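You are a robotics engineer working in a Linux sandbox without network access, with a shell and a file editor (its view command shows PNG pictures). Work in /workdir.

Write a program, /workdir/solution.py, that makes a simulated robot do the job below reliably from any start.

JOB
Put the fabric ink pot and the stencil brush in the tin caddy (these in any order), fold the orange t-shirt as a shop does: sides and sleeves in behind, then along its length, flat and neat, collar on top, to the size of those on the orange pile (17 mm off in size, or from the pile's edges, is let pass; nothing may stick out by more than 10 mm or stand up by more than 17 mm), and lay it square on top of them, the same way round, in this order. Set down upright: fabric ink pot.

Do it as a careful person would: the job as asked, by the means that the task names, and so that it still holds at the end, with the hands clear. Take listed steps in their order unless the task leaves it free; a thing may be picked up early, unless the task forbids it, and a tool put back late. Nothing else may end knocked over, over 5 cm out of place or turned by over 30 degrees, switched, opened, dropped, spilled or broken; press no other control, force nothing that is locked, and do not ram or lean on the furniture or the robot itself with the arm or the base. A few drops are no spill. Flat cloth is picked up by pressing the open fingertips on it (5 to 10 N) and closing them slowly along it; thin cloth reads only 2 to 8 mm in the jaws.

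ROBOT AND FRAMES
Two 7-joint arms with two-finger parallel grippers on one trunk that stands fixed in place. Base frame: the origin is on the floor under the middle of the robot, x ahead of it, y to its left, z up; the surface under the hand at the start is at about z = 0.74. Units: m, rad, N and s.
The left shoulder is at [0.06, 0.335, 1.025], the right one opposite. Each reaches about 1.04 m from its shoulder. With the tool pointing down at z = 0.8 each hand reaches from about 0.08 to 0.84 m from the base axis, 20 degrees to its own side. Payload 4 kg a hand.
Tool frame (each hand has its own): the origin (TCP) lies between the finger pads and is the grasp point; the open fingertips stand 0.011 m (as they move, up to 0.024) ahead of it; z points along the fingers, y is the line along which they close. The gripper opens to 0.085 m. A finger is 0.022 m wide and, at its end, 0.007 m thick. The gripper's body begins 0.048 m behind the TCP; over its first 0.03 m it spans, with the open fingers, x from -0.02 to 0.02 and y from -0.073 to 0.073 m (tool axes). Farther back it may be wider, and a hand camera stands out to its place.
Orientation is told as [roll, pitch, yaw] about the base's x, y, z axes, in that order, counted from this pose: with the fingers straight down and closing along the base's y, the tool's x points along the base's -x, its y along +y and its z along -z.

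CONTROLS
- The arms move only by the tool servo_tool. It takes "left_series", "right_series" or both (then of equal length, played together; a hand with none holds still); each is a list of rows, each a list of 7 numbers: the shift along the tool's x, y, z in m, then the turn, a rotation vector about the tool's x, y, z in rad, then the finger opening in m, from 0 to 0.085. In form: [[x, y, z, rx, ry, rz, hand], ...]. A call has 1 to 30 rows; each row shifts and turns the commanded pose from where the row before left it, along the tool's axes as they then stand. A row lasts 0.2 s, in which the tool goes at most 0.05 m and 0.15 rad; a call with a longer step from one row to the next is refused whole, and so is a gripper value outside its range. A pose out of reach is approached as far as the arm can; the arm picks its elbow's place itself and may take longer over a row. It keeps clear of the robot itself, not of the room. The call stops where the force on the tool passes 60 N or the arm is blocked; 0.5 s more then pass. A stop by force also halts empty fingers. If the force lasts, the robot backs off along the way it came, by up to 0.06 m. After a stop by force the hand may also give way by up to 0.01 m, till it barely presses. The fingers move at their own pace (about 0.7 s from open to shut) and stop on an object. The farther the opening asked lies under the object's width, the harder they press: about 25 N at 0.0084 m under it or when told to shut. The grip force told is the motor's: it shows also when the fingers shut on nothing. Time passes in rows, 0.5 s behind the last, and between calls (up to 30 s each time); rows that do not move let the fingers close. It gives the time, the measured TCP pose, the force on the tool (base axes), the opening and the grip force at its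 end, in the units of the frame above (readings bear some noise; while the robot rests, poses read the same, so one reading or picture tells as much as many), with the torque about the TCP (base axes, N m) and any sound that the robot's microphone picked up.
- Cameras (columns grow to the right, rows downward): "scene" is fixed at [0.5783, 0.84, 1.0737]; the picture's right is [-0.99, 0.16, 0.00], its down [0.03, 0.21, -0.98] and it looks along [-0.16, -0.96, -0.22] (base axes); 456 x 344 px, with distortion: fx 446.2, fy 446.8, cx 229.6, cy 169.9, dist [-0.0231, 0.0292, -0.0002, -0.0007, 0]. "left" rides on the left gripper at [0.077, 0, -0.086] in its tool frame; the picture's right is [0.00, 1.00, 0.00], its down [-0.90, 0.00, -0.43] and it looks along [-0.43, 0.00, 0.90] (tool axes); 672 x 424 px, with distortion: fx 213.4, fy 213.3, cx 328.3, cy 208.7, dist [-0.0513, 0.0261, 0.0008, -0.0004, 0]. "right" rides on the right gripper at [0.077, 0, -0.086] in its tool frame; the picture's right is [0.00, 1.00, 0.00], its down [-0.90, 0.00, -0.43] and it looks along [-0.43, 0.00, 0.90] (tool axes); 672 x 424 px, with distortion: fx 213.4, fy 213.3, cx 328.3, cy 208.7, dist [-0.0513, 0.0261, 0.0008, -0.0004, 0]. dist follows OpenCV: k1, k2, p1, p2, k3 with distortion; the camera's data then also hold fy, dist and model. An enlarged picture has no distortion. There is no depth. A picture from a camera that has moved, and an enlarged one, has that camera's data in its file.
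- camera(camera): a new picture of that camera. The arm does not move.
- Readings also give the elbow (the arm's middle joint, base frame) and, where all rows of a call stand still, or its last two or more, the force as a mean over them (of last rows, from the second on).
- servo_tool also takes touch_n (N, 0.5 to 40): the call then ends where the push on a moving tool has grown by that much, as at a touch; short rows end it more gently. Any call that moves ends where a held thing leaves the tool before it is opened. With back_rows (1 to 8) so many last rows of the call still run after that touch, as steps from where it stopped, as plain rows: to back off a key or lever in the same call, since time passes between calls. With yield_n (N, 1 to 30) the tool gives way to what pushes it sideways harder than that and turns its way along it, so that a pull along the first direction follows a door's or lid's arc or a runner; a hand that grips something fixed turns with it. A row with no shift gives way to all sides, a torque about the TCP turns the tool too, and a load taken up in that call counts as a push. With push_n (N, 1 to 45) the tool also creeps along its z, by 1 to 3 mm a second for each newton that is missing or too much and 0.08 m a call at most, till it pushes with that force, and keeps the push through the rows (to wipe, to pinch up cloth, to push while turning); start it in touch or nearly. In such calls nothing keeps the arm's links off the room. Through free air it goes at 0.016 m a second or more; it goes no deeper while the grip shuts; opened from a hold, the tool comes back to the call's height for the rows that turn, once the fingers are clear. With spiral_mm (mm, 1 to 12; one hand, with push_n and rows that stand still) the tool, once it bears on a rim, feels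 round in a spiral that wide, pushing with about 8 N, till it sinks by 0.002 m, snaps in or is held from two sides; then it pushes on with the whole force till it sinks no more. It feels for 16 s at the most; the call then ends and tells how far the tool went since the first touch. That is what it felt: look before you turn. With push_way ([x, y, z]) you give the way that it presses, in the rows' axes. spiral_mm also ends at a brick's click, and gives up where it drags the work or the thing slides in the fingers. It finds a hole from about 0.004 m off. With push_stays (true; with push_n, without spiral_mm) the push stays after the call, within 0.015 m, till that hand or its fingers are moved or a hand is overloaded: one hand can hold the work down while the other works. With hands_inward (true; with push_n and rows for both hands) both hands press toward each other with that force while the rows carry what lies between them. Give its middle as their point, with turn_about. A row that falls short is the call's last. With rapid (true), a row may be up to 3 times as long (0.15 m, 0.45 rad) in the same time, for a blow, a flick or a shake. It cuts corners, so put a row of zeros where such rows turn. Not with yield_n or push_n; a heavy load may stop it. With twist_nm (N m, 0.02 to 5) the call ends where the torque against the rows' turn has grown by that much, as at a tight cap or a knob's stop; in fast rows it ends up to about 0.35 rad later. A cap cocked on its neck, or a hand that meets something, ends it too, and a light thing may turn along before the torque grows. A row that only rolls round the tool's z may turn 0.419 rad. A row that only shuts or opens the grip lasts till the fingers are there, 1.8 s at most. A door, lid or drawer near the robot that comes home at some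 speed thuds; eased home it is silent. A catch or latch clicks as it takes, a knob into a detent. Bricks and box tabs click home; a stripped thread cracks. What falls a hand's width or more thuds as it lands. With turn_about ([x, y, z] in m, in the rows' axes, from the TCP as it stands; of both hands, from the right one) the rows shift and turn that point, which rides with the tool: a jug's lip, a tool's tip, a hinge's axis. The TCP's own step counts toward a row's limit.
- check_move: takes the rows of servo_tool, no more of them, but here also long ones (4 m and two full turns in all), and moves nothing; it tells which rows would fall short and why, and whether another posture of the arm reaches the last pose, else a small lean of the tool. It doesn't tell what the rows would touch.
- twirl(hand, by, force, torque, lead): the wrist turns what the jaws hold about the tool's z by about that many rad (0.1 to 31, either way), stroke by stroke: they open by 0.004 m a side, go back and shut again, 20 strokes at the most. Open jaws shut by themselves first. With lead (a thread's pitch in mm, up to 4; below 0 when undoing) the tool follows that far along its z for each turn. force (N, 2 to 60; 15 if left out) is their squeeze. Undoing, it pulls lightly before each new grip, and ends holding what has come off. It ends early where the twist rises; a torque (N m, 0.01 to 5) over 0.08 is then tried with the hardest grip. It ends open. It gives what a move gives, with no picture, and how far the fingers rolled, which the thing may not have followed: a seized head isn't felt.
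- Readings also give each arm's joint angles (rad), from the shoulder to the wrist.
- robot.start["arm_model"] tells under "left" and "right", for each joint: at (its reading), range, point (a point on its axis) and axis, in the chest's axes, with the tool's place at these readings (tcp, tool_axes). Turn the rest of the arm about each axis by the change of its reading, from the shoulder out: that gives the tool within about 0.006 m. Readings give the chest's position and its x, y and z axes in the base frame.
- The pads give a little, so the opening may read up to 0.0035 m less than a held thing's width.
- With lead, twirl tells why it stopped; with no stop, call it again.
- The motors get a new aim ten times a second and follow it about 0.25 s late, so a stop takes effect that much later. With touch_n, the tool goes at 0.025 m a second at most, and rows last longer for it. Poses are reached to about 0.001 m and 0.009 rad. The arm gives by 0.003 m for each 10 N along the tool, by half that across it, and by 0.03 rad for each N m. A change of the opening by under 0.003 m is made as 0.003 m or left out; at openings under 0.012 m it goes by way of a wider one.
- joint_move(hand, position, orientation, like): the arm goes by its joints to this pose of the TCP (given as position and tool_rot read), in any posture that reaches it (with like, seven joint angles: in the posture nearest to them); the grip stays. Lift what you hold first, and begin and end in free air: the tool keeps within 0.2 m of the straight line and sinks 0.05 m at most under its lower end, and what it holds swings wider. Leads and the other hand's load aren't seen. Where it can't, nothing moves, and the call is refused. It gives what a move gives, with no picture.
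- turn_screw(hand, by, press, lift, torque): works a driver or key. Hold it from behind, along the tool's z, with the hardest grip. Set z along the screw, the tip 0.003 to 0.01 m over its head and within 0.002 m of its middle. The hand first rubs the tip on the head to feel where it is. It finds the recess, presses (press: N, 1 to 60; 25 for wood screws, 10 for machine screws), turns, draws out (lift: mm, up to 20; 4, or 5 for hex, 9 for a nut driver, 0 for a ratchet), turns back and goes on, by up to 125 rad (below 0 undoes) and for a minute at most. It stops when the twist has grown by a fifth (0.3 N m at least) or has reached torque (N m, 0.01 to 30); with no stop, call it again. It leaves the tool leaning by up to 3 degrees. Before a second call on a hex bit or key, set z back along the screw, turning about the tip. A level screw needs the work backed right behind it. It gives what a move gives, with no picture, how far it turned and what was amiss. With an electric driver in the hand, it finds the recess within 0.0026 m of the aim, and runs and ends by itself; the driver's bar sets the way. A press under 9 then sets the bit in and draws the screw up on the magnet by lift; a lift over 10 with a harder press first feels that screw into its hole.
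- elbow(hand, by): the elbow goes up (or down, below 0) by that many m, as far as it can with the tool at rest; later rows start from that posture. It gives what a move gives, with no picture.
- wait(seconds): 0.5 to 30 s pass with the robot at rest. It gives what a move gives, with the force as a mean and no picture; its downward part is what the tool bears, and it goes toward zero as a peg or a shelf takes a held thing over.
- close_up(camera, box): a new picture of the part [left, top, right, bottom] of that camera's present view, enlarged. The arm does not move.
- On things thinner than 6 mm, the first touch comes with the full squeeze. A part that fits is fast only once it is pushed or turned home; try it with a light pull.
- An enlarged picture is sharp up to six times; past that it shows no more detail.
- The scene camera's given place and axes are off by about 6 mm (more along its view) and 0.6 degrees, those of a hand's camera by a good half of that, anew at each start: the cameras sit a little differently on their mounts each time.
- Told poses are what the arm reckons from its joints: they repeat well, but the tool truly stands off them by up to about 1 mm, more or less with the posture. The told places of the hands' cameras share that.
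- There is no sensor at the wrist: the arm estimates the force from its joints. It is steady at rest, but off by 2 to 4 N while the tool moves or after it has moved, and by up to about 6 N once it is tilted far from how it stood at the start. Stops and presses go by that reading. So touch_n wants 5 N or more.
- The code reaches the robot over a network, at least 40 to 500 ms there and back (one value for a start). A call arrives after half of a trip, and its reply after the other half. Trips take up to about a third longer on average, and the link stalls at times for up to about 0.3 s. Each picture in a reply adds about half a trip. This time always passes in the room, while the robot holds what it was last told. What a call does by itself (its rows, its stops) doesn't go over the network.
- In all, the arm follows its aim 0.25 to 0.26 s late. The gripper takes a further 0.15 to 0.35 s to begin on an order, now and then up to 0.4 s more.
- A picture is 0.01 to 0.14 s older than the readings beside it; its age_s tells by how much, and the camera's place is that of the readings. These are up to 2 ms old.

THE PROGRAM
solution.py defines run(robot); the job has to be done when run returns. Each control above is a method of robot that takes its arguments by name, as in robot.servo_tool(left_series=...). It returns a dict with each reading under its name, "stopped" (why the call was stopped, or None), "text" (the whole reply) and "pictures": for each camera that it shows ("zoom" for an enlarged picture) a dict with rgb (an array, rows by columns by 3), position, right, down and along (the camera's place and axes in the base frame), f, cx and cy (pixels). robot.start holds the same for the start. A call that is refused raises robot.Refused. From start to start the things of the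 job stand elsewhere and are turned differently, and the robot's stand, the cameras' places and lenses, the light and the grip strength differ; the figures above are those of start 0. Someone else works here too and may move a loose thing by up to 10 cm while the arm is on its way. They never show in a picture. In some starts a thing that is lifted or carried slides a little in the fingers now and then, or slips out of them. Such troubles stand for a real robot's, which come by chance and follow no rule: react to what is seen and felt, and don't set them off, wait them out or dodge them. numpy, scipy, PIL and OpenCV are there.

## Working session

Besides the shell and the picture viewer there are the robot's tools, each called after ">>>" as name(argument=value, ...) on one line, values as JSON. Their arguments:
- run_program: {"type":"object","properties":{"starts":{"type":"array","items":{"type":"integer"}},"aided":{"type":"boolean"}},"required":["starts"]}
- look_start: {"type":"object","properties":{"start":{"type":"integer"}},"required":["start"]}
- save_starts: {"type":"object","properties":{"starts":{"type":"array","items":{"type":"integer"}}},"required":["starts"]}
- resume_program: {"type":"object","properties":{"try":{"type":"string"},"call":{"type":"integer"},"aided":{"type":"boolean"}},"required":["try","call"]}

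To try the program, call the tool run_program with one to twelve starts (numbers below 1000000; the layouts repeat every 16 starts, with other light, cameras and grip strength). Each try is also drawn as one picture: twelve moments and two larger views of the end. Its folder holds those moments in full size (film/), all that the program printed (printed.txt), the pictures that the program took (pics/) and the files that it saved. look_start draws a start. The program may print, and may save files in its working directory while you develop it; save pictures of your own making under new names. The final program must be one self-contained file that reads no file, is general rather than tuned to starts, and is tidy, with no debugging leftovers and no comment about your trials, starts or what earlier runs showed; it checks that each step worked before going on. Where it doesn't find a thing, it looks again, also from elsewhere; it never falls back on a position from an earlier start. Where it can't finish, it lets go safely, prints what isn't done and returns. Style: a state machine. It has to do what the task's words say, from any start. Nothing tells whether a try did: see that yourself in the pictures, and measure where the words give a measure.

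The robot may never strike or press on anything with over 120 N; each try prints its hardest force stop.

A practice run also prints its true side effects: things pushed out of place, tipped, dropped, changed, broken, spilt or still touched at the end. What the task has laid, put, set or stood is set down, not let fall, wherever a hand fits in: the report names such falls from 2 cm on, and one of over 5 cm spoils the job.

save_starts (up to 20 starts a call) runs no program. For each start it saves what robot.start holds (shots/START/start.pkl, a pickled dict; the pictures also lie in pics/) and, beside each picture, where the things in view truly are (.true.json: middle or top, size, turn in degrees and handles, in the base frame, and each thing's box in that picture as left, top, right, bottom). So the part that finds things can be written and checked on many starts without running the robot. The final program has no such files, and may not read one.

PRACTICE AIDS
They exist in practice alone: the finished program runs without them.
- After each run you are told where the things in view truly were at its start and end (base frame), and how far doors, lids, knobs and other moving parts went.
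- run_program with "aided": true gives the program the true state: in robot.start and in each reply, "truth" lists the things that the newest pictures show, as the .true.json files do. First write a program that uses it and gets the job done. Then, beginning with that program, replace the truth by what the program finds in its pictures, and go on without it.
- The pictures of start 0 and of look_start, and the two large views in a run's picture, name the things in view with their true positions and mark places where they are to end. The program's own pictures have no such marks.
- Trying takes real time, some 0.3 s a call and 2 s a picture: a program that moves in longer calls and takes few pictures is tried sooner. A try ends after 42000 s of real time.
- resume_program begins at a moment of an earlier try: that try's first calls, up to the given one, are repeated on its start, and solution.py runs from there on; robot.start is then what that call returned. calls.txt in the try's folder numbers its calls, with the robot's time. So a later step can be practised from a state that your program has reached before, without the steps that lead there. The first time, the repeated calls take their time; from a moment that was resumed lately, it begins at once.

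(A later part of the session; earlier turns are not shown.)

```bash
cd /workdir && sed -n 1,330p src/p5_job.py
```

```text
# ---------------------------------------------------------------- the job

OUTLOOKS = (                     # where the two cameras look to take in the whole table
    {"left": (0.655, 0.22), "right": (0.655, -0.17)},
    {"left": (0.62, 0.32), "right": (0.70, -0.1)},
    {"left": (0.70, 0.14), "right": (0.62, -0.26)},
)
RESTS = {"left": Aim(np.array([0.53, 0.48, TABLE_Z + 0.3]), hand_axes(), OPEN),
         "right": Aim(np.array([0.6, -0.37, TABLE_Z + 0.38]), hand_axes(), OPEN)}

TRIES_PER_THING = 8
LOW_CARRY = 0.02                 # how high things are carried over the table
HIGH_CARRY = 0.051               # and over the caddy's rim
PILE_NAP = 0.006                 # a folded shirt bears this much above the level of its print
PILE_EDGE_DROP = 0.01            # and its rounded edges lie this much lower than it bears

SIDE_PINCH = 0.04                # jaw opening that gathers the shirt's front and back
SIDE_PINCH_READS = 0.0033        # what the jaws read at least when they have both
MIDDLE_PINCH = 0.068             # the same for these and the folded-in sides under them
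MIDDLE_PINCH_READS = 0.0048
WIDER = (0.0, 0.006, 0.012)      # added to these openings, try by try
CLOSING = 0.008                  # by how much the jaws close in a row; faster, the lower layers stay behind
HEM_INSET = 0.025                # from the hem to the one pinch of a side fold
COLLAR_INSET = 0.04              # from the collar's tips to the other
BEND_TAKES = 0.025               # of the shirt's length, where it is folded across
FIRST_FOLD = (0.005, -0.015)     # beyond half the pile's width, at the hem and at the collar
STRIP = (0.008, -0.028)          # the same for the whole width: the shoulders roll out while it hangs
RUN_UPS = (0.455, 0.43, 0.405, 0.38)          # from the pile's middle to that of the strip: the first within reach
BRISK = {"step": 0.045, "turn": 0.148}        # rows nearly as long as the robot takes them
LET_PASS = 0.017                 # off the pile's size or its edges
PILE_RIM = 0.004                 # the pile's rounded edges lie this much beyond what is seen of them

# Stances of the hands across the strip: place from its middle line, lean to the left, and turn.
# The left hand leans more, so that its camera clears the right hand.
PINCHING = np.array([(0.049, 28, 0), (-0.05, -6, 0)])
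LAYING = np.array([(0.049, 43, 0), (-0.05, 9, 0)])           # clear of what stands right of the pile
HANGING = np.array([(0.039, 45.6, 12), (-0.04, 5, -12)])     # cups the cloth, so that its sides stay shut
PATTING = np.array([(0.072, 42, 0), (-0.073, 20, 0)])


class Grip(NamedTuple):
    """How a hand takes a pot or brush; it leans about the line along which its jaws close."""
    hand: str
    turn: float
    lean: float

    def aim(self, thing, back=0.0, lift=0.0, opening=None):
        axes = hand_axes(self.turn, self.lean)
        point = thing.point(thing.kind.hold)
        if not thing.upright:
            point = tips_at(np.r_[point[:2], TABLE_Z + 0.003], axes).position
        return {self.hand: Aim(point + lift * UP - back * axes[:, 2], axes, opening)}

    def carried(self, thing, place):
        """The grip and the thing, once the thing is at a frame's place and the hand turned as the frame."""
        frame = replace(place, yaw=thing.frame.yaw + place.yaw - self.turn)
        return self._replace(turn=place.yaw), replace(thing, frame=frame)


def side_hold(frame, half, u, v, z, turn, tilt=0.0, leans=(0.0, 0.0), opening=None, **more):
    """Both hands on a line along the shirt, `half` from its middle, the left at the collar's end."""
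    yaw = frame.yaw + turn
    centre, along = frame.point(u, v, TABLE_Z + z), half * heading(yaw)
    return {"left": tips_at(centre + along, hand_axes(yaw, leans[0], tilt, flipped=True), opening),
            "right": tips_at(centre - along, hand_axes(yaw, leans[1], tilt), opening), **more}


def middle_hold(frame, z, tilt, stance, opening=None, **more):
    """Both hands in a stance on a line across the shirt (the frame's v)."""
    across = about("z", frame.yaw - 90) @ about("x", tilt)
    return {**{hand: tips_at(frame.point(v=v, z=z), across @ hand_axes(turn, lean), opening)
               for hand, (v, lean, turn) in zip(HANDS, stance)}, **more}


def partly(stance, share):
    """The stance that lies a share of the way from LAYING to another."""
    return LAYING + share * (stance - LAYING)


class Job:
    """Each state is a method that does one step, checks it and returns the next state."""

    def __init__(self, robot):
        self.arms = Arms(robot)
        self.to_fetch = [POT, BRUSH]
        self.to_do = ["fold the t-shirt", "lay it square on the pile"]
        self.tries = self.more_lean = 0
        self.shirt_at = self.shirt = self.pile = self.caddy = None
        self.thing = self.grip = self.floor = self.sag = None
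        self.laid_at = self.fold_line = self.crease = self.target = None

    def run(self):
        state = self.survey
        while state:
            try:
                state = state()
            except Trouble as trouble:
                state = self.recover(state, trouble)
        left = [f"put the {kind.name} in the caddy" for kind in self.to_fetch] + self.to_do
        print("Not done: " + "; ".join(left) + "." if left else "The job is done.")

    def recover(self, state, trouble):
        """Lets go safely. A pot or brush is then looked for anew; other trouble ends the job."""
        print(f"{state.__name__}: {trouble}")
        try:
            self.let_go()
        except Trouble as further:
            print(f"let_go: {further}")
            return None
        return self.locate if self.pile and self.to_fetch and self.tries < TRIES_PER_THING else None

    def let_go(self):
        """Lowers what is held until it is borne, opens, and lifts the hands that are low."""
        arms = self.arms
        arms.call("wait", seconds=1.0)
        holding = [hand for hand in HANDS if arms.holds(hand)]
        if holding:
            drop = min(arms.aim(hand).position[2] for hand in holding) - TABLE_Z - TIP_AHEAD
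            arms.feel({hand: Aim(arms.aim(hand).position - drop * UP) for hand in holding}, force=7)
        low = [hand for hand in HANDS if arms.aim(hand).position[2] < TABLE_Z + 0.14]
        if low or holding:
            self.open_and_withdraw(set(low + holding))

    def open_and_withdraw(self, hands):
        arms = self.arms
        arms.move({hand: Aim(opening=min(OPEN, max(arms.asked[hand], arms.width(hand) + 0.012))) for hand in hands})
        arms.move({hand: Aim(arms.aim(hand).position - 0.11 * arms.aim(hand).axes[:, 2]) for hand in hands}, step=0.025)

    # -- looking

    def outlook(self, places):
        for hand in sorted(HANDS, key=lambda hand: self.arms.aim(hand).position[2]):
            self.arms.swing(hand, camera_over(places[hand], 0.53, lean=12))
        return [self.arms.look(hand) for hand in HANDS]

    def cloth_from_above(self, point, z=CLOTH_Z, **camera):
        """The outline of the cloth at a point; if it is not all seen, it is looked at from elsewhere."""
        for shift in (0.0, 0.025, -0.025):
            self.arms.move({"right": camera_over(point[:2] + [shift, -abs(shift)], **camera)})
            outline = self.arms.look("right").cloth_at(point, z)
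            if outline is not None:
                return outline
        raise Trouble("the cloth is not wholly in view")

    def measure_pile(self, point, top):
        self.pile = measure_stack(self.cloth_from_above(point, top - PILE_EDGE_DROP, height=0.38), 0.0, top)

    def survey(self):
        """Finds the shirt, the pile and the caddy, and trues the cameras on the shirt."""
        arms = self.arms
        for places in OUTLOOKS:
            views = self.outlook(places)
            patches = [convex(outline) for outline, _ in views[1].cloth_outlines(CLOTH_Z) if area(outline) > 0.015]
            self.caddy = find_caddy(views[1], Frame(*places["right"]), 0.35)
            if len(patches) >= 2 and self.caddy:
                break
        else:
            raise Trouble("the t-shirt, the pile and the caddy are not all found")
        self.shirt_at, pile_at = ((patch.min(0) + patch.max(0)) / 2 for patch in patches[:2])

        arms.swing("left", RESTS["left"])
        arms.move({"right": camera_over(self.shirt_at - [0.1, 0.05], 0.34, turn=-80)})
        views.append(arms.look("right"))
        arms.move(*({"right": camera_over(self.shirt_at - [0.08, 0], 0.34, turn)} for turn in (0, 90)))
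        views.append(arms.look("right"))
        arms.mounts, disagreement = fit_mounts(views, patches[0])
        if disagreement > 0.0015:
            raise Trouble("the cameras' pictures do not agree")

        arms.swing("right", camera_over(pile_at + [0, 0.16], 0.38))
        aside = arms.look("right")
        arms.move({"right": camera_over(pile_at, 0.38)})
        self.measure_pile(pile_at, height_of_cloth(arms.look("right"), aside, patches[1]) + PILE_NAP)
        return self.locate

    # -- the pot and the brush

    def in_caddy(self, thing):
        return self.caddy.distance(thing.point()) < -CADDY_WALL - 0.008 and (thing.upright or thing.kind is not POT)

    def locate(self):
        kind = self.to_fetch[0]
        self.tries += 1
        for places in OUTLOOKS:
            self.thing = find_thing(kind, self.outlook(places), self.shirt_at, 0.55)
            if self.thing:
                return self.next_thing if self.in_caddy(self.thing) else self.approach
        raise Trouble(f"the {kind.name} is not found")

    def choose_grip(self):
        """The right hand, which reaches the caddy, if it reaches the thing too; else the left."""
        thing = self.thing
        if thing.kind is POT and not thing.upright:
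            raise Trouble("the pot lies on its side")
        for hand in reversed(HANDS):
            facing = azimuth(thing.point() - self.arms.shoulder(hand))
            if not thing.upright:
                choices = [(wrap(thing.frame.yaw - facing, 180) + facing, 15)]
            elif self.pile.distance(thing.point()) < 0.1:
                choices = [(self.pile.frame.yaw + 90, 15)]
            else:
                choices = [(facing, lean) for lean in (15, 30, 40)]
            for grip in (Grip(hand, *choice) for choice in choices):
                if all(self.arms.reaches(hand, grip.aim(thing, back, lift)[hand]) for back, lift in ((0.14, 0), (0, 0.03))):
                    return grip
        raise Trouble(f"the {thing.kind.name} is out of reach")

    def approach(self):
        """Comes near in two steps and looks at each, as the thing may have been moved."""
        arms, kind = self.arms, self.thing.kind
        for _ in range(4):
            self.grip = self.choose_grip()
            idle = next(hand for hand in HANDS if hand != self.grip.hand)
            arms.swing(idle, RESTS[idle], elbow_out=-5)
            arms.swing(self.grip.hand, self.grip.aim(self.thing, 0.14)[self.grip.hand], -20 if idle == "left" else 0)
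            for back in (0.12, 0.06):
                arms.move(self.grip.aim(self.thing, back, opening=2 * kind.radius + 0.027))
                seen = find_thing(kind, [arms.look(self.grip.hand)], self.thing.point(), 0.13, self.thing.upright)
                if seen is None:
                    raise Trouble(f"the {kind.name} is not where it was")
                shift = np.linalg.norm(seen.point(kind.hold) - self.thing.point(kind.hold))
                turn = 0.0 if seen.upright else wrap(seen.frame.yaw - self.thing.frame.yaw, 180)
                self.thing, self.grip = seen, self.grip._replace(turn=self.grip.turn + turn)
                if shift > 0.02 or abs(turn) > 20:
                    break
            else:
                return self.take
            arms.move({self.grip.hand: Aim(arms.aim(self.grip.hand).position + (0.14 - back) * UP)})
        raise Trouble(f"the {kind.name} does not stay in one place")

    def take(self):
        arms, hand, kind = self.arms, self.grip.hand, self.thing.kind
        arms.move(self.grip.aim(self.thing, back=0.055))
        if arms.feel(self.grip.aim(self.thing), force=10) > 0.008:
            raise Trouble(f"something is in the way at the {kind.name}")
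        arms.move(self.grip.aim(self.thing), jaws(2 * kind.radius - 0.012, [hand], rows=3))
        if abs(arms.width(hand) - 2 * kind.radius) > 0.007:
            raise Trouble(f"the jaws have not closed on the {kind.name}")
        self.sag = 0.0
        return self.carry_to_caddy if hand == "right" else self.carry_across

    def carry(self, place, *lifts):
        """Takes the thing straight to a place, low unless the pile or the caddy is in the way."""
        way = np.linspace(self.thing.point(), place.point(), 20)
        room = min(panel.distance(point) for panel in (self.pile, self.caddy) for point in way)
        lift = LOW_CARRY if room > self.thing.kind.radius + 0.008 else HIGH_CARRY
        start = self.grip.aim(self.thing, lift=lift + self.sag)
        self.grip, self.thing = self.grip.carried(self.thing, place)
        self.arms.move(start, *(self.grip.aim(self.thing, lift=height + self.sag) for height in (lift, *lifts)), step=0.03)
        if not self.arms.holds(self.grip.hand):
            raise Trouble(f"the {self.thing.kind.name} has slipped from the hand")

    def carry_across(self):
        """Brings the thing to the bare table beside the pile, where the right hand reaches it."""
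        self.carry(self.pile.frame.moved(-0.02, self.pile.width / 2 + 0.049, turn=-25))
        self.floor = TABLE_Z
        return self.set_down

    def carry_to_caddy(self):
        """Looks at the caddy and the held thing from beside it; what has slid far is set down and taken anew."""
        beside = self.pile.frame.local(self.caddy.frame.point())[0] - 0.055, self.pile.width / 2 + 0.06
        self.carry(self.pile.frame.moved(*beside), HIGH_CARRY)
        view = self.arms.look("right")
        self.caddy = find_caddy(view, self.caddy.frame, 0.11) or self.caddy
        if self.thing.upright:
            held = replace(self.thing, frame=replace(self.thing.frame, yaw=self.grip.turn), floor=TABLE_Z + HIGH_CARRY)
            self.sag = max(0.0, sag_of(held, view) - 0.004)
            if self.sag > 0.011:
                return self.carry_across
        if self.thing.kind is POT:
            place = self.caddy.frame.moved(0.018, -0.034)
        elif self.thing.upright:
            place = self.caddy.frame.moved(0.022, 0.036)
        else:
            place = self.caddy.frame.moved(0.0, 0.031, turn=38)
        self.carry(place)
        self.floor = CADDY_FLOOR_Z
        return self.set_down

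    def set_down(self):
        """Lowers the thing until it is borne and lets go of it; not if it is borne too high up."""
        below = self.grip.aim(self.thing, lift=self.floor - TABLE_Z - 0.005)
        if all(self.arms.feel(below, force) > 0.018 + self.sag for force in (6, 9)):
            if self.floor == TABLE_Z:
                raise Trouble("something is in the way on the table")
            return self.carry_across
        self.open_and_withdraw([self.grip.hand])
        return self.check_caddy if self.floor > TABLE_Z else self.locate

    def check_caddy(self):
        self.arms.move({"right": camera_over(self.caddy.frame.point(), 0.3)})
        view = self.arms.look("right")
        seen = find_thing(self.thing.kind, [view], self.thing.point(), 0.04, self.thing.upright)
        return self.next_thing if seen and self.in_caddy(seen) else self.locate

    def next_thing(self):
        self.to_fetch.pop(0)
        self.tries = 0
        return self.locate if self.to_fetch else self.pinch_first_side

    # -- the shirt

    def pinch(self, hold, height, opening, reads, force):
        """Presses the open fingertips on the cloth and shuts them, again where they catch too little.

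        `hold` gives the station of both hands for a height over the table.
        """
        arms, hands = self.arms, HANDS
        for wider in WIDER:
            def only(z, **more):
                return {**{hand: hold(z)[hand]._replace(opening=opening + wider) for hand in hands}, **more}

            arms.move(only(height + 0.04), only(height, step=0.02))
            arms.press(jaws(opening + wider, hands, rows=2), jaws(0.0, hands, rows=round(opening / CLOSING)), force=force)
            hands = [hand for hand in hands if arms.width(hand) < reads]
            if not hands or wider == WIDER[-1]:
                break
            arms.press(jaws(opening + wider, hands, rows=4), force=force)      # smooths out what was gathered
        if any(arms.width(hand) < 0.75 * reads for hand in hands):
            raise Trouble("the fingers do not catch all the layers of the cloth")

    def check_held(self):
        if not all(self.arms.holds(hand) for hand in HANDS):
            raise Trouble("the cloth has slipped from a hand")

    def side_hold(self, frame, *station, **more):
        return side_hold(frame, (self.shirt.length - HEM_INSET - COLLAR_INSET) / 2, *station, **more)

    def slant(self, offsets):
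```

```bash
cd /workdir && sed -n 331,700p src/p5_job.py; cat dev/x21.py
```

```text
        """The angle of a line with these offsets at the hem and at the collar."""
        return np.degrees((offsets[1] - offsets[0]) / self.shirt.length)

    def pinch_first_side(self):
        """Pinches the line of the left fold at the hem and at the shoulder."""
        arms = self.arms
        arms.swing("left", RESTS["left"])
        point, camera = self.shirt_at - [0, 0.06], {"height": 0.55, "lean": 15}
        arms.swing("right", camera_over(point, **camera))
        self.shirt = measure_shirt(self.cloth_from_above(point, **camera))
        if self.shirt is None or abs(wrap(self.shirt.frame.yaw - self.pile.frame.yaw)) > 30:
            raise Trouble("the t-shirt does not lie open with its collar away from the robot")
        self.fold_line = self.shirt.frame.moved((HEM_INSET - COLLAR_INSET) / 2, self.pile.width / 2 + np.mean(FIRST_FOLD),
                                                self.slant(FIRST_FOLD))

        def hold(z):
            return self.side_hold(self.fold_line, 0, 0, z, 0, leans=(25 + self.more_lean, 10 + self.more_lean))

        while self.more_lean < 10 and not arms.reaches("left", hold(0.11)["left"]):
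            self.more_lean += 5
        arms.swing("right", RESTS["right"])
        arms.swing("left", hold(0.11)["left"], elbow_out=30)
        arms.swing("right", hold(0.11)["right"], elbow_out=5)
        self.pinch(hold, 0.007, SIDE_PINCH, SIDE_PINCH_READS, force=8)
        return self.fold_first_side

    def fold_first_side(self):
        """Hangs the shirt from that line, turns it crosswise and lays it face up on its folded-in side."""
        hem = self.shirt.foot
        for run_up in RUN_UPS:
            aside = self.pile.frame.y + run_up - hem.y
            self.laid_at = hem.moved(0.105, aside, turn=90)
            if self.arms.reaches("right", middle_hold(self.laid_at.moved(-0.01), CLOTH_Z, 0, PINCHING)["right"]):
                break

        def hold(u, v, z, turn=90, tilt=-10, leans=(10, 0), **more):
            return self.side_hold(hem, u, v, z, turn, tilt, leans, **more)

        way_up = ((0.205, 0.036, 0.05, 0.14, 12, 0, (25, 10)), (0.195, 0.022, 0.15, 0.2, 28, -6, (22, 10)),
                  (0.185, 0.008, 0.3, 0.26, 45, -12, (20, 10)), (0.185, 0.005, 0.5, 0.31, 60, -21, (18, 8)),
                  (0.185, 0.003, 0.75, 0.36, 75, -30, (15, 5)))
        way_down = ((0.4, 0.335, -42), (0.26, 0.16, -36), (0.19, 0.1, -30), (0.11, 0.08, -23), (0.05, 0.05, -16),
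                    (0.02, 0.017, -10))
        rising = [hold(u, v + share * aside, z, turn, tilt, np.add(leans, self.more_lean))
                  for u, v, share, z, turn, tilt, leans in way_up]
        self.arms.move(*rising, hold(0.265, aside, 0.375, tilt=-40), hold(0.42, aside, 0.35, tilt=-42), step=0.03)
        self.check_held()
        self.arms.move(*(hold(u, aside, z, tilt=tilt) for u, z, tilt in way_down), step=0.028)
        self.arms.move(jaws(0.022), hold(0.01, aside, 0.07, step=0.02), hold(0.08, aside + 0.04, 0.2, tilt=0),
                       {"left": hold(0.08, aside + 0.17, 0.26, tilt=0, opening=OPEN)["left"]})
        return self.pinch_second_side

    def pinch_second_side(self):
        """Pinches the line that lies the pile's width beyond the first fold."""
        outline = self.cloth_from_above(self.laid_at.point(v=-0.06), height=0.47, lean=12)
        offset, slope = side_line(outline, self.laid_at, 1, (-0.18, 0.16))
        edge = self.laid_at.moved(v=offset, turn=np.degrees(slope))
        u, v = edge.local(outline).T
        hem = np.median(u[(u < -0.1) & (v < -0.02) & (v > -self.pile.width)])
        if not (abs(slope) < 0.1 and v.max() < 0.02 and abs(u.max() - hem - self.shirt.length) < 0.03):
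            raise Trouble("the first side is not folded in neatly")
        self.fold_line = edge.moved(hem + (self.shirt.length + HEM_INSET - COLLAR_INSET) / 2,
                                    0.001 - self.pile.width - np.mean(STRIP), -self.slant(STRIP))

        def hold(z):
            return self.side_hold(self.fold_line, 0, 0, z, 0)

        self.arms.move({"right": hold(0.2)["right"]}, hold(0.12))
        self.pinch(hold, 0.007, SIDE_PINCH, SIDE_PINCH_READS, force=8)
        return self.fold_second_side

    def fold_second_side(self):
        """Lifts that line until the side hangs free, and lays it back with the side drawn under."""
        def hold(v, z, tilt=0, u=0, **more):
            return self.side_hold(self.fold_line, u, v, z, 0, tilt, **more)

        self.arms.move(hold(0.05, 0.11), hold(0.13, 0.16), hold(0.18, 0.165), hold(0.165, 0.15),
                       hold(0.04, 0.045, 10), hold(0.005, 0.017, 12), step=0.023)
        self.check_held()
        self.arms.move(jaws(0.022), hold(-0.005, 0.07, 12, step=0.02), hold(0.09, 0.2, u=0.04),
                       {"left": hold(0.11, 0.26, u=0.17, opening=OPEN)["left"]})
        self.laid_at = self.fold_line.moved(v=self.pile.width / 2)
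        return self.check_pile

    def check_pile(self):
        """Looks at the pile again before the shirt goes onto it, as it may have been moved."""
        self.arms.swing("right", camera_over(self.pile.frame.point(), 0.38))
        self.measure_pile(self.pile.frame.point(), self.pile.top)
        return self.pinch_middle

    def pinch_middle(self):
        """Pinches all the layers of the strip on the line where it is to be folded across."""
        arms = self.arms
        strip = measure_strip(self.cloth_from_above(self.laid_at.point(), CLOTH_Z + 0.005, height=0.34), self.laid_at.yaw)
        if not (abs(strip.width - self.pile.width - np.mean(STRIP)) < 0.02 and abs(strip.length - self.shirt.length) < 0.03):
            raise Trouble("the sides are not folded in neatly")
        self.crease = strip.foot.moved(u=self.shirt.length - self.pile.length - BEND_TAKES)

        def hold(z):
            return middle_hold(self.crease, TABLE_Z + z, 0, PINCHING)

        left = arms.aim("left")
        arms.move({"left": Aim(axes=about("z", 90) @ left.axes), "right": Aim(self.crease.point(-0.18, -0.06, TABLE_Z + 0.22))})
        for hand, aside, elbow_out in (("left", 0.07, 25), ("right", -0.18, 15)):
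            aim = hold(0.14)[hand]
            arms.swing(hand, aim._replace(position=aim.position + aside * heading(self.crease.yaw)), elbow_out)
        arms.move(jaws(MIDDLE_PINCH, rows=4), hold(0.11))
        self.pinch(hold, 0.011, MIDDLE_PINCH, MIDDLE_PINCH_READS, force=10)
        return self.draw_onto_pile

    def draw_onto_pile(self):
        """Lifts the fold until the halves lie back to back, and draws them up over the pile's left edge."""
        crease, pile = self.crease, self.pile.frame
        way = ((crease.moved(-0.02), 0.066, 0, 1.0), (crease.moved(-0.08), 0.11, 0, 0.93),
               (crease.moved(-0.14, -0.003, 4), 0.12, 0, 0.64), (pile.moved(0.022, 0.19, 102), 0.12, -5, 0.43),
               (pile.moved(0.04, 0.11, 94), 0.125, -12, 0.27), (pile.moved(0.04, 0.04, 84), 0.14, -18, 0.15),
               (pile.moved(0.035, 0.0, 80), 0.155, -20, 0.07), (pile.moved(0.03, -0.024, 78), 0.168, -21, 0.0))
        self.arms.move(*(middle_hold(frame, TABLE_Z + z, tilt, partly(PINCHING, share)) for frame, z, tilt, share in way),
                       step=0.028)
        self.check_held()
        self.target = pile.moved(0.0165 - self.pile.length / 2, 0.0065, turn=0.5)
        return self.turn_onto_pile

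    def over_pile(self, u, height, tilt, stance=LAYING, **more):
        """Both hands at a height over the pile, `u` beyond the place where the fold is to lie."""
        return middle_hold(self.target.moved(u=u), self.pile.top + height, tilt, stance, **more)

    def turn_onto_pile(self):
        """Lifts the shirt just clear, turns its collar end away from the robot and lays it down.

        All is done in one go, as the sides creep open while the shirt hangs.
        """
        pile, top = self.pile.frame, self.pile.top
        self.arms.move(middle_hold(pile.moved(0.045, 0.002, 62), top + 0.21, -10, partly(HANGING, 0.6), **BRISK),
                       middle_hold(pile.moved(0.085, 0.011, 30), top + 0.222, 10, HANGING, **BRISK),
                       self.over_pile(0.2, 0.218, 26, HANGING, **BRISK),
                       self.over_pile(0.155, 0.163, 24, partly(HANGING, 0.8)),
                       self.over_pile(0.025, 0.043, 17, partly(HANGING, 0.1)), self.over_pile(0.0, 0.02, 15), step=0.028)
        self.check_held()
        return self.release

    def release(self):
        """Lets go, and pats down the fold where it was pinched."""
        def pat(height, **more):
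            return self.over_pile(0.008, height, 10, PATTING, opening=0.02, **more)

        self.arms.move(jaws(0.03), self.over_pile(-0.023, 0.073, 15, step=0.02), pat(0.073), pat(0.023, step=0.02))
        self.arms.press(jaws(0.02, rows=2), force=10)
        self.arms.move(pat(0.08))
        self.to_do.remove("fold the t-shirt")
        return self.inspect

    def inspect(self):
        """With the hands clear, measures the folded shirt against the pile under it."""
        self.arms.move({"left": tips_at(self.pile.frame.point(-0.04, 0.45, TABLE_Z + 0.22), hand_axes(-90, 25), OPEN),
                        "right": camera_over(self.pile.frame.point(), 0.36, turn=-90)})
        outline = self.cloth_from_above(self.pile.frame.point(), self.pile.top + 0.012, height=0.41)
        beyond = max(self.pile.distance(point) for point in convex(outline))
        wider = np.ptp(self.pile.frame.local(outline)[:, 1]) - self.pile.width
        if max(beyond, wider) > LET_PASS + PILE_RIM:
            raise Trouble("the t-shirt stands out over the pile")
        self.to_do.remove("lay it square on the pile")
        return None


def run(robot):
    Job(robot).run()


def TOP(s,tag):
    s.arms.call('camera',camera='scene'); t=TRUE(s,'orange t-shirt'); LOG('    TOP',tag,t and t['top_z'],t and t['corners'])
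def STEREO(s,tag,frame,z,half=(0.125,0.11),height=0.29):
    out=[]
    for du,dv in ((0,0.06),(0,-0.04),(-0.03,0.01)):
        s.arms.move({'right':camera_over(frame.point(du,dv),height+z-0.8)}); s.arms.call('wait',seconds=0.5)
        v=s.arms.look('right'); px=v.project(np.array([frame.point(a*half[0],b*half[1],z) for a in(1,-1) for b in(1,-1)]))
        box=[int(max(0,px[:,0].min())),int(max(0,px[:,1].min())),int(min(672,px[:,0].max())),int(min(424,px[:,1].max()))]
        out.append(s.arms.call('close_up',camera='right',box=box)['pictures']['zoom'])
    _pk.dump((out,s.arms.mounts['right'],v.told_axes,(frame.x,frame.y,frame.yaw)),open(f'stereo_{tag}.pkl','wb'))

V={'drag':0}
def turn_onto_pile(self):
    D=0.015*(1+V['drag']); pile, top = self.pile.frame, self.pile.top
    self.arms.move(middle_hold(pile.moved(0.045, 0.002, 62), top + 0.21, -10, partly(HANGING, 0.6), **BRISK),
                   middle_hold(pile.moved(0.085+D/2, 0.011, 30), top + 0.222, 10, HANGING, **BRISK),
                   self.over_pile(0.2+D, 0.218, 26, HANGING, **BRISK),
                   self.over_pile(0.155+D, 0.163, 24, partly(HANGING, 0.8)),
                   self.over_pile(0.025+D/2, 0.043, 17, partly(HANGING, 0.1)), self.over_pile(0.0, 0.02, 15), step=0.028)
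    self.check_held()
    if 'LOG' in globals(): LOG('    HELD',self.arms.width('left'),self.arms.width('right'))
    return self.release
Job.turn_onto_pile=turn_onto_pile
def release(s):
    def pat(u,height,**more): return s.over_pile(u,height,12 if u<0.05 else 3,np.array([(0.056,42,0),(-0.052,10,0)]),opening=0.025,**more)
    s.arms.move(jaws(0.03), s.over_pile(-0.023, 0.073, 15, step=0.02), pat(0.008,0.073)); TOP(s,'released')
    for u in (0.085,0.125,0.105):
        s.arms.move(pat(u,0.06),{'left':pat(u,0.04)['left']}); s.arms.feel({'left':pat(u,0.0)['left']},force=12); s.arms.move(pat(u,0.06))
        TOP(s,f'u{u}')
    s.arms.move(pat(0.1,0.09))
    s.to_do.remove("fold the t-shirt")
    try: s.inspect()
    except Trouble as e: print('inspect',e)
    STEREO(s,'a',s.pile.frame,0.81)
    s.cloth_from_above(s.pile.frame.point(), s.pile.top + 0.012, height=0.41)
Job.release=release
#RUN
def run(robot):
    V['drag']=START()%2; LOG('VAR',V)
    Job(robot).run()
```

```bash
cd /workdir && cat tmp/v.py; ls runs/045_start662/pics | head -80; cat dev/judge.py; cat build.sh
```

```text
import sys; sys.path.insert(0,'dev')
from judge import *
d='runs/045_start662'; m=mounts(d); T=[]
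for n in ('006','018','040','068','111','108'):
    f=f'{d}/pics/{n}_right.png'; v=V(f,m); im=loadpic(f)['rgb'].copy()
    for o,w in v.cloth_outlines(0.771): cv2.polylines(im,[v.project(np.c_[o,np.full(len(o),0.771)]).astype(np.int32)],True,(0,0,255) if w else (255,0,255),1)
    k=np.zeros_like(im); k[v.masks['warm']]=(160,120,40); k[v.masks['grey']]=(0,160,255); k[v.masks['grey']&v.masks['warm']]=(0,255,0)
    print(n,round(v.cloth_redness,2),round(colour_cast(loadpic(first(f,'right'))),2))
    T.append(np.hstack([im,k])[:300])
save('tmp/v.png',np.vstack(T[:5]))
000_left.json
000_left.png
000_right.json
000_right.png
000_scene.json
000_scene.png
005_left.json
005_left.png
006_right.json
006_right.png
010_right.json
010_right.png
013_right.json
013_right.png
016_right.json
016_right.png
018_right.json
018_right.png
021_right.json
021_right.png
025_left.json
025_left.png
026_right.json
026_right.png
031_right.json
031_right.png
033_right.json
033_right.png
040_right.json
040_right.png
048_right.json
048_right.png
052_left.json
052_left.png
053_right.json
053_right.png
058_right.json
058_right.png
061_right.json
061_right.png
068_right.json
068_right.png
076_right.json
076_right.png
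080_right.json
080_right.png
098_right.json
098_right.png
108_right.json
108_right.png
111_right.json
111_right.png
# judge.py RUN [starts] -> table + tmp/m.png ; works on unaided runs (mounts refitted from the survey pictures)
import sys,glob,os,pickle,cv2,numpy as np; sys.path.insert(0,'/workdir/dev')
from util import loadpic,save
from ev import pile
G={'__name__':'x'}; exec(''.join(open(f'/workdir/src/{p}.py').read() for p in('p1_base','p2_view','p3_find')),G); globals().update({k:v for k,v in G.items() if k[:2]!='__'})
def V(f,m=None): h='left' if 'left' in f.split('/')[-1] else 'right'; return View(h,loadpic(f),0.085,np.zeros(6) if m is None else m[h],colour_cast(loadpic(first(f,h))))
def first(f,h): return [g for g in hands(f.split('/pics')[0]) if h in g.split('/')[-1]][0]
def hands(d): return [f for f in sorted(glob.glob(d+'/pics/*.png')) if ('left' in f or 'right' in f) and '/000_' not in f]
def mounts(d):
    if not os.path.exists(d+'/mounts.pkl'):
        vs=[V(f) for f in hands(d)[:4]]; P=[convex(o) for o,_ in vs[1].cloth_outlines(CLOTH_Z) if area(o)>0.015]
        pickle.dump(fit_mounts(vs,P[0])[0],open(d+'/mounts.pkl','wb'))
    return pickle.load(open(d+'/mounts.pkl','rb'))
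def top(d,res=0.0006,z=0.797):
    s=int(d.split('start')[1]); P=Frame(*pile(s)); v=V(hands(d)[-1],mounts(d)); rgb=loadpic(hands(d)[-1])['rgb']
    us=np.arange(0.138,-0.138,-res); vs=np.arange(0.125,-0.125,-res); px=v.project(P.grid(us,vs,z)).astype(np.float32)
    im=cv2.remap(rgb,px[...,0],px[...,1],cv2.INTER_CUBIC); g=np.median(im[150:200,100:300,0]); im=np.clip(im*(175/g),0,255).astype(np.uint8)
    q=lambda u,w:(int(round((0.125-w)/res)),int(round((0.138-u)/res)))
    cv2.rectangle(im,q(.1145,.0945),q(-.1145,-.0945),(0,255,0),1)
    for e in(0.017,-0.017):
        for u in np.arange(-.1,.11,.02):
            for sg in(1,-1): cv2.circle(im,q(u,sg*(.0945+e)),1,(0,0,255),-1); cv2.circle(im,q(sg*(.1145+e),u*.8),1,(0,0,255),-1)
    cv2.putText(im,d.split('/')[-1],(2,14),0,0.55,(0,0,255),2)
    o=v.cloth_at(P.point(),z); return im,(None if o is None else P.local(convex(o))*1e3),v,P
def true_box(d,v,P):
    # the shirt's magenta box in the film's right view
    f=cv2.imread(d+'/film.png')[600:,640:].astype(int); m=(f[...,0]>170)&(f[...,2]>170)&(f[...,1]<110)
    sc=400/424; x0=(640-672*sc)/2; c=v.project(P.point(z=0.797))*sc+[x0,0]; r=int(c[1]+25); cols=np.where(m[r-8:r+8].mean(0)>0.6)[0]
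    L,R=cols[cols<c[0]],cols[cols>c[0]]
    if not len(L) or not len(R): return None
    L,R=L.max(),R.min(); rows=np.where(m[:,L+2:R-1].mean(1)>0.7)[0]; T,B=rows[rows<c[1]],rows[rows>c[1]]
    if not len(T) or not len(B): return None
    T,B=T.max(),B.min(); g=lambda x,y,z=0.792:P.local(v.ground([[(x+.5-x0)/sc-.5,(y+.5)/sc-.5]],z))[0]*1e3
    return g(L,c[1]-45)[1],g(R,c[1]-45)[1],g(c[0],T,0.785)[0],g(c[0],B,0.803)[0]
if __name__=='__main__':
    D=sorted(glob.glob(f'runs/{sys.argv[1]}_start*'),key=lambda s:int(s.split('start')[1]))
    if sys.argv[2:]: D=[d for d in D if d.split('start')[1] in sys.argv[2:]]
    T=[]
    for d in D:
        try: im,o,v,P=top(d)
        except Exception as e: print(d,'ERR',e); continue
        T.append(im); s='%-18s'%d[5:]
        if o is not None: s+=' outline L %+3.0f R %+3.0f far %+3.0f near %+3.0f size %3.0fx%3.0f'%(o[:,1].max()-94.5,-o[:,1].min()-94.5,o[:,0].max()-114.5,-o[:,0].min()-114.5,np.ptp(o[:,1]),np.ptp(o[:,0]))
        b=true_box(d,v,P)
        if b: s+=' | box L %+3.0f R %+3.0f far %+3.0f near %+3.0f size %3.0fx%3.0f'%(b[0]-94.5,-b[1]-94.5,b[2]-114.5,-b[3]-114.5,b[0]-b[1],b[2]-b[3])
        print(s,'|',' / '.join(open(d+'/printed.txt').read().strip().split('\n'))[:150])
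    T+=[np.zeros_like(T[0])]*(-len(T)%4)
    save('tmp/m.png',np.vstack([np.hstack(T[i:i+4]) for i in range(0,len(T),4)]))
#!/bin/sh
# build.sh [dev]: solution.py from src/ (with the logging hook if "dev")
cd /workdir; cat src/p1_base.py src/p2_view.py src/p3_find.py src/p4_arms.py src/p5_job.py > tmp/final.py
if [ "$1" = dev ]; then cat tmp/final.py dev/hook.py $2 > solution.py; else cp tmp/final.py solution.py; fi
```

```bash
cd /workdir && python3 tmp/v.py
```

```text
006 0.32 0.0
018 0.32 0.0
040 0.32 0.0
068 0.32 0.0
111 0.32 0.0
108 0.32 0.0
```

View /workdir/tmp/v.png

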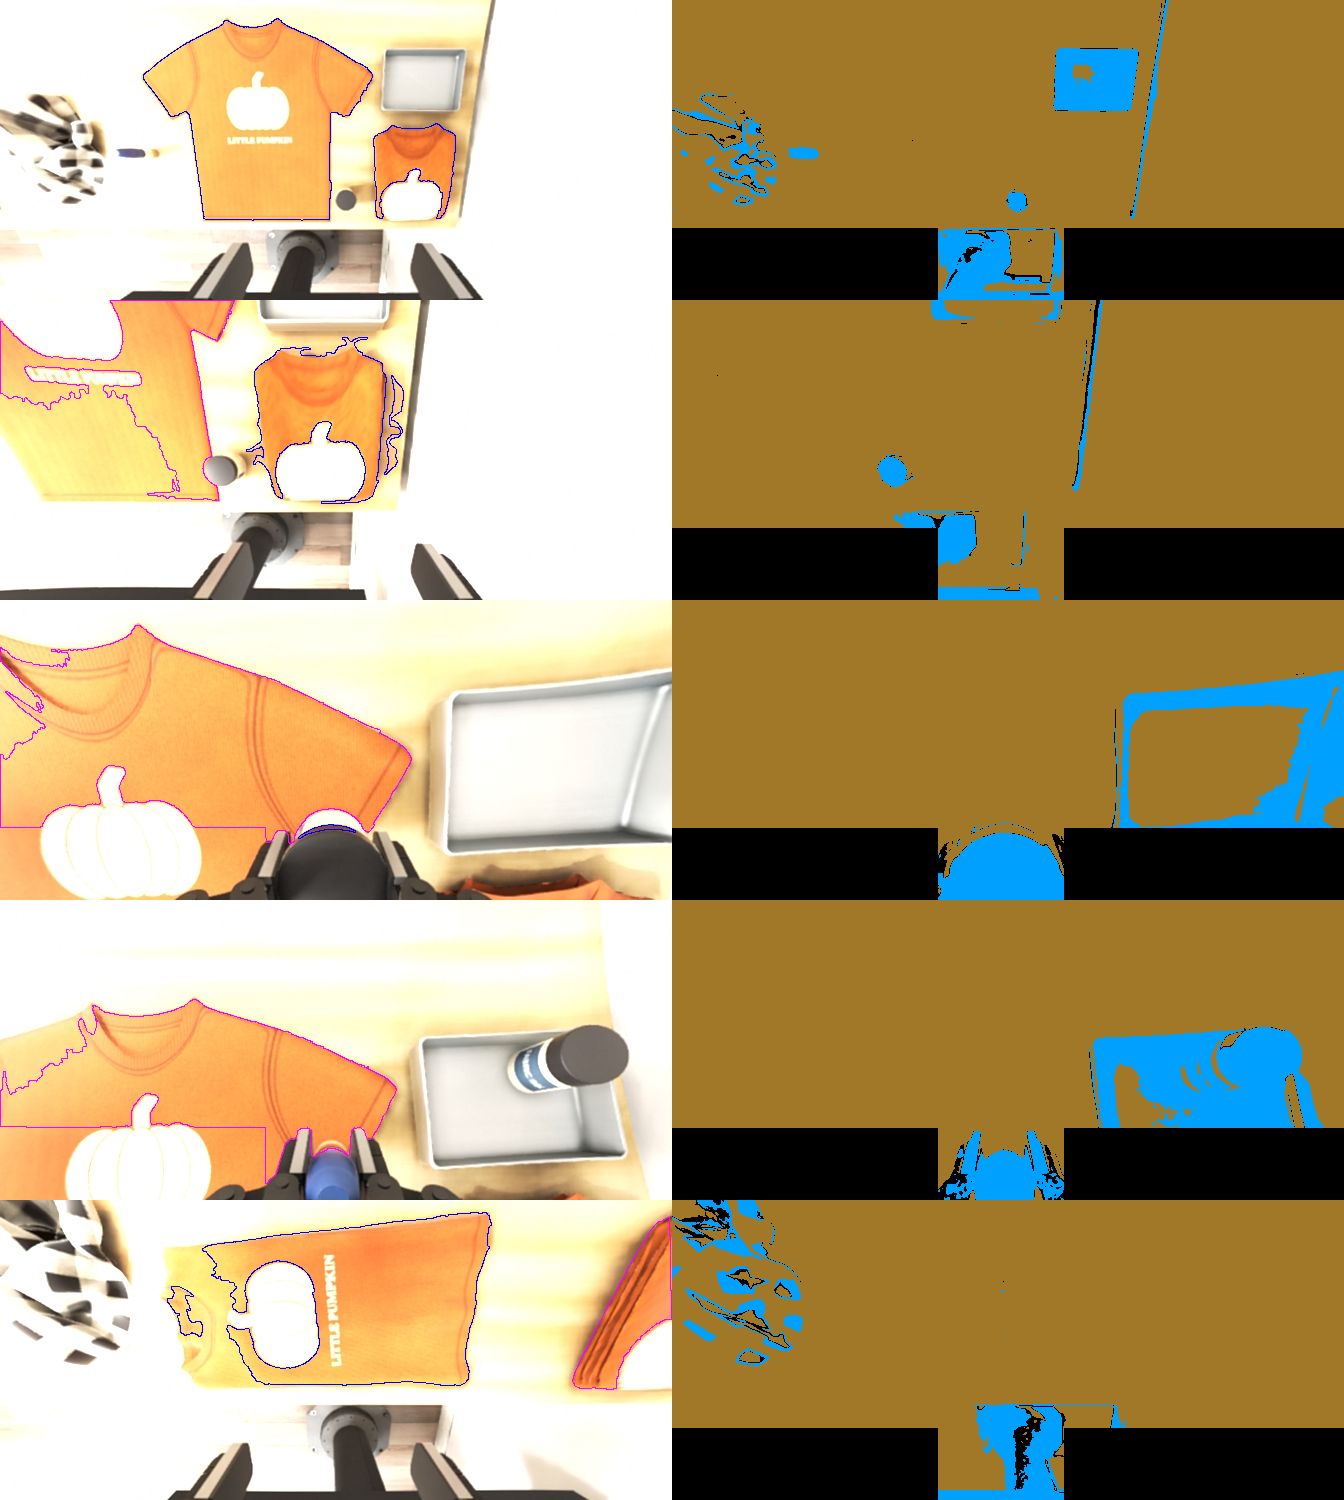

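```bash
cd /workdir && ls shots | wc -l; ls shots | tr '\n' ' '; echo; ls -d runs/0[34]*_start* | wc -l; nproc; cat dev/util.py | head -40; cat dev/ev.py | head -30; ls dev
```

```text
106
0 1 10 11 12 13 14 15 16 17 18 2 20 200 201 202 203 204 205 206 207 208 209 210 211 212 213 214 215 216 217 218 219 22 220 221 222 223 224 225 226 227 228 229 230 231 232 233 234 235 236 237 238 239 240 241 242 243 244 245 246 247 248 249 250 251 252 253 254 255 256 257 258 259 260 261 262 263 264 265 266 267 268 269 27 270 271 272 273 274 275 276 277 278 279 3 32 33 34 36 4 5 6 7 8 9 
133
2
import numpy as np, cv2, json, pickle
def project(pic, P):
    P=np.asarray(P,float); d=P-np.asarray(pic['position'])
    z=d@np.asarray(pic['along']); z=np.where(z>1e-3,z,np.nan)
    x=d@np.asarray(pic['right'])/z; y=d@np.asarray(pic['down'])/z
    k1,k2,p1,p2,k3=pic.get('dist',[0]*5) if pic.get('dist') is not None else [0]*5
    r2=x*x+y*y; g=1+r2*(k1+r2*(k2+r2*k3))
    xd=x*g+2*p1*x*y+p2*(r2+2*x*x); yd=y*g+p1*(r2+2*y*y)+2*p2*x*y
    return np.stack([pic['f']*xd+pic['cx'],pic.get('fy',pic['f'])*yd+pic['cy']],-1)
def ortho(pic,z,x0=0.3,x1=1.0,y0=-0.6,y1=0.5,res=0.001):
    xs=np.arange(x1,x0,-res); ys=np.arange(y1,y0,-res)
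    X,Y=np.meshgrid(xs,ys,indexing='ij')
    uv=np.nan_to_num(project(pic,np.stack([X,Y,np.full_like(X,z)],-1)),nan=-10).astype(np.float32)
    return cv2.remap(pic['rgb'],uv[...,0],uv[...,1],cv2.INTER_CUBIC)
def grid(img,x1=1.0,y1=0.5,res=0.001,step=0.05):
    img=img.copy(); h,w=img.shape[:2]
    ov=img.copy()
    for x in np.arange(np.floor(x1/step)*step,x1-h*res,-step):
        r=int(round((x1-x)/res)); cv2.line(ov,(0,r),(w,r),(0,255,255),1); cv2.putText(img,f'{x:.2f}',(0,r-2),0,0.4,(0,0,255),1);cv2.putText(ov,f'{x:.2f}',(0,r-2),0,0.4,(0,0,255),1)
    for y in np.arange(np.floor(y1/step)*step,y1-w*res,-step):
        c=int(round((y1-y)/res)); cv2.line(ov,(c,0),(c,h),(0,255,255),1); cv2.putText(img,f'{y:.2f}',(c+2,12),0,0.35,(0,0,255),1);cv2.putText(ov,f'{y:.2f}',(c+2,12),0,0.35,(0,0,255),1)
    return cv2.addWeighted(img,0.7,ov,0.3,0)
def loadpic(png):
    p=json.load(open(png[:-4]+'.json'))
    p={k:(np.array(v) if isinstance(v,list) else v) for k,v in p.items()}
    p['rgb']=cv2.imread(png)[:,:,::-1].copy(); return p
def save(name,rgb): cv2.imwrite(name,np.ascontiguousarray(rgb[:,:,::-1]))
def start(s): return pickle.load(open(f'/workdir/shots/{s}/start.pkl','rb'))
# ev.py RUN [extra zooms] [starts...] -> tmp/m.png: last right picture from above with the true pile box, and the last zooms
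import sys,glob,cv2,numpy as np; sys.path.insert(0,'/workdir/dev')
from util import *
def pile(s):
    s%=16
    return {5:(0.536,-0.41,1),10:(0.536,-0.41,1),13:(0.586,-0.36,1),8:(0.530,-0.359,0)}.get(s,(0.536,-0.36,1))
def tile(d,extra=0):
    s=int(d.split('start')[1]); px,py,yaw=pile(s)
    f=sorted(glob.glob(d+'/pics/*_right.png'))[-1]; p=loadpic(f)
    im=np.ascontiguousarray(ortho(p,0.80,px-0.15,px+0.1495,py-0.15,py+0.1495,0.001))[:300,:300].copy()
    a=np.radians(yaw); R=np.array([[np.cos(a),-np.sin(a)],[np.sin(a),np.cos(a)]])
    q=np.array([[1,1],[1,-1],[-1,-1],[-1,1]])*[0.1145,0.0945]@R.T
    cv2.polylines(im,[np.round(150-q[:,::-1]*1000).astype(np.int32)],True,(0,255,0),1)
    cv2.putText(im,d.split('/')[-1],(2,12),0,0.45,(0,0,255),1); out=[im]
    for z in sorted(glob.glob(d+'/pics/*_zoom.png'))[::-1][:1+extra]:
        a=cv2.imread(z)[:,:,::-1]; k=min(360/a.shape[1],300/a.shape[0]); a=cv2.resize(a,None,fx=k,fy=k,interpolation=cv2.INTER_AREA)
        out.append(np.pad(a,((0,300-a.shape[0]),(0,360-a.shape[1]),(0,0))))
    o=np.hstack(out); return np.pad(o,((0,0),(0,300+360*(1+extra)-o.shape[1]),(0,0)))
if __name__=='__main__':
    ex=int(sys.argv[2]) if len(sys.argv)>2 else 0; n=3 if ex==0 else 2
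    D=sorted(glob.glob(f'runs/{sys.argv[1]}_start*'),key=lambda s:int(s.split('start')[1]))
    if sys.argv[3:]: D=[d for d in D if d.split('start')[1] in sys.argv[3:]]
    T=[tile(d,ex) for d in D]
    T+=[np.zeros_like(T[0])]*(-len(T)%n)
    save('tmp/m.png',np.vstack([np.hstack(T[i:i+n]) for i in range(0,len(T),n)]))
bw.py
cases.py
chk.py
col.py
col2.py
e1.py
e10.py
e11.py
e12.py
e2.py
e3.py
e4.py
e5.py
e6.py
e7.py
e8.py
e9.py
ed.py
ev.py
fact.py
flaps.py
fold2.py
held.py
hook.py
judge.py
kin.py
laid.py
lay1.py
lays.py
lib0.py
mem.py
memo.py
mont.py
offline.py
ov.py
pin.py
pv.py
sim.py
state.py
stereo.py
stress.py
strips.py
strips2.py
tab.py
tips.py
trk.py
trk2.py
tsag.py
util.py
wid.py
x1.py
x10.py
x11.py
x12.py
x13.py
x14.py
x15.py
x16.py
x17.py
x18.py
x19.py
x2.py
x20.py
x21.py
x3.py
x4.py
x5.py
x6.py
x7.py
x8.py
x9.py
```

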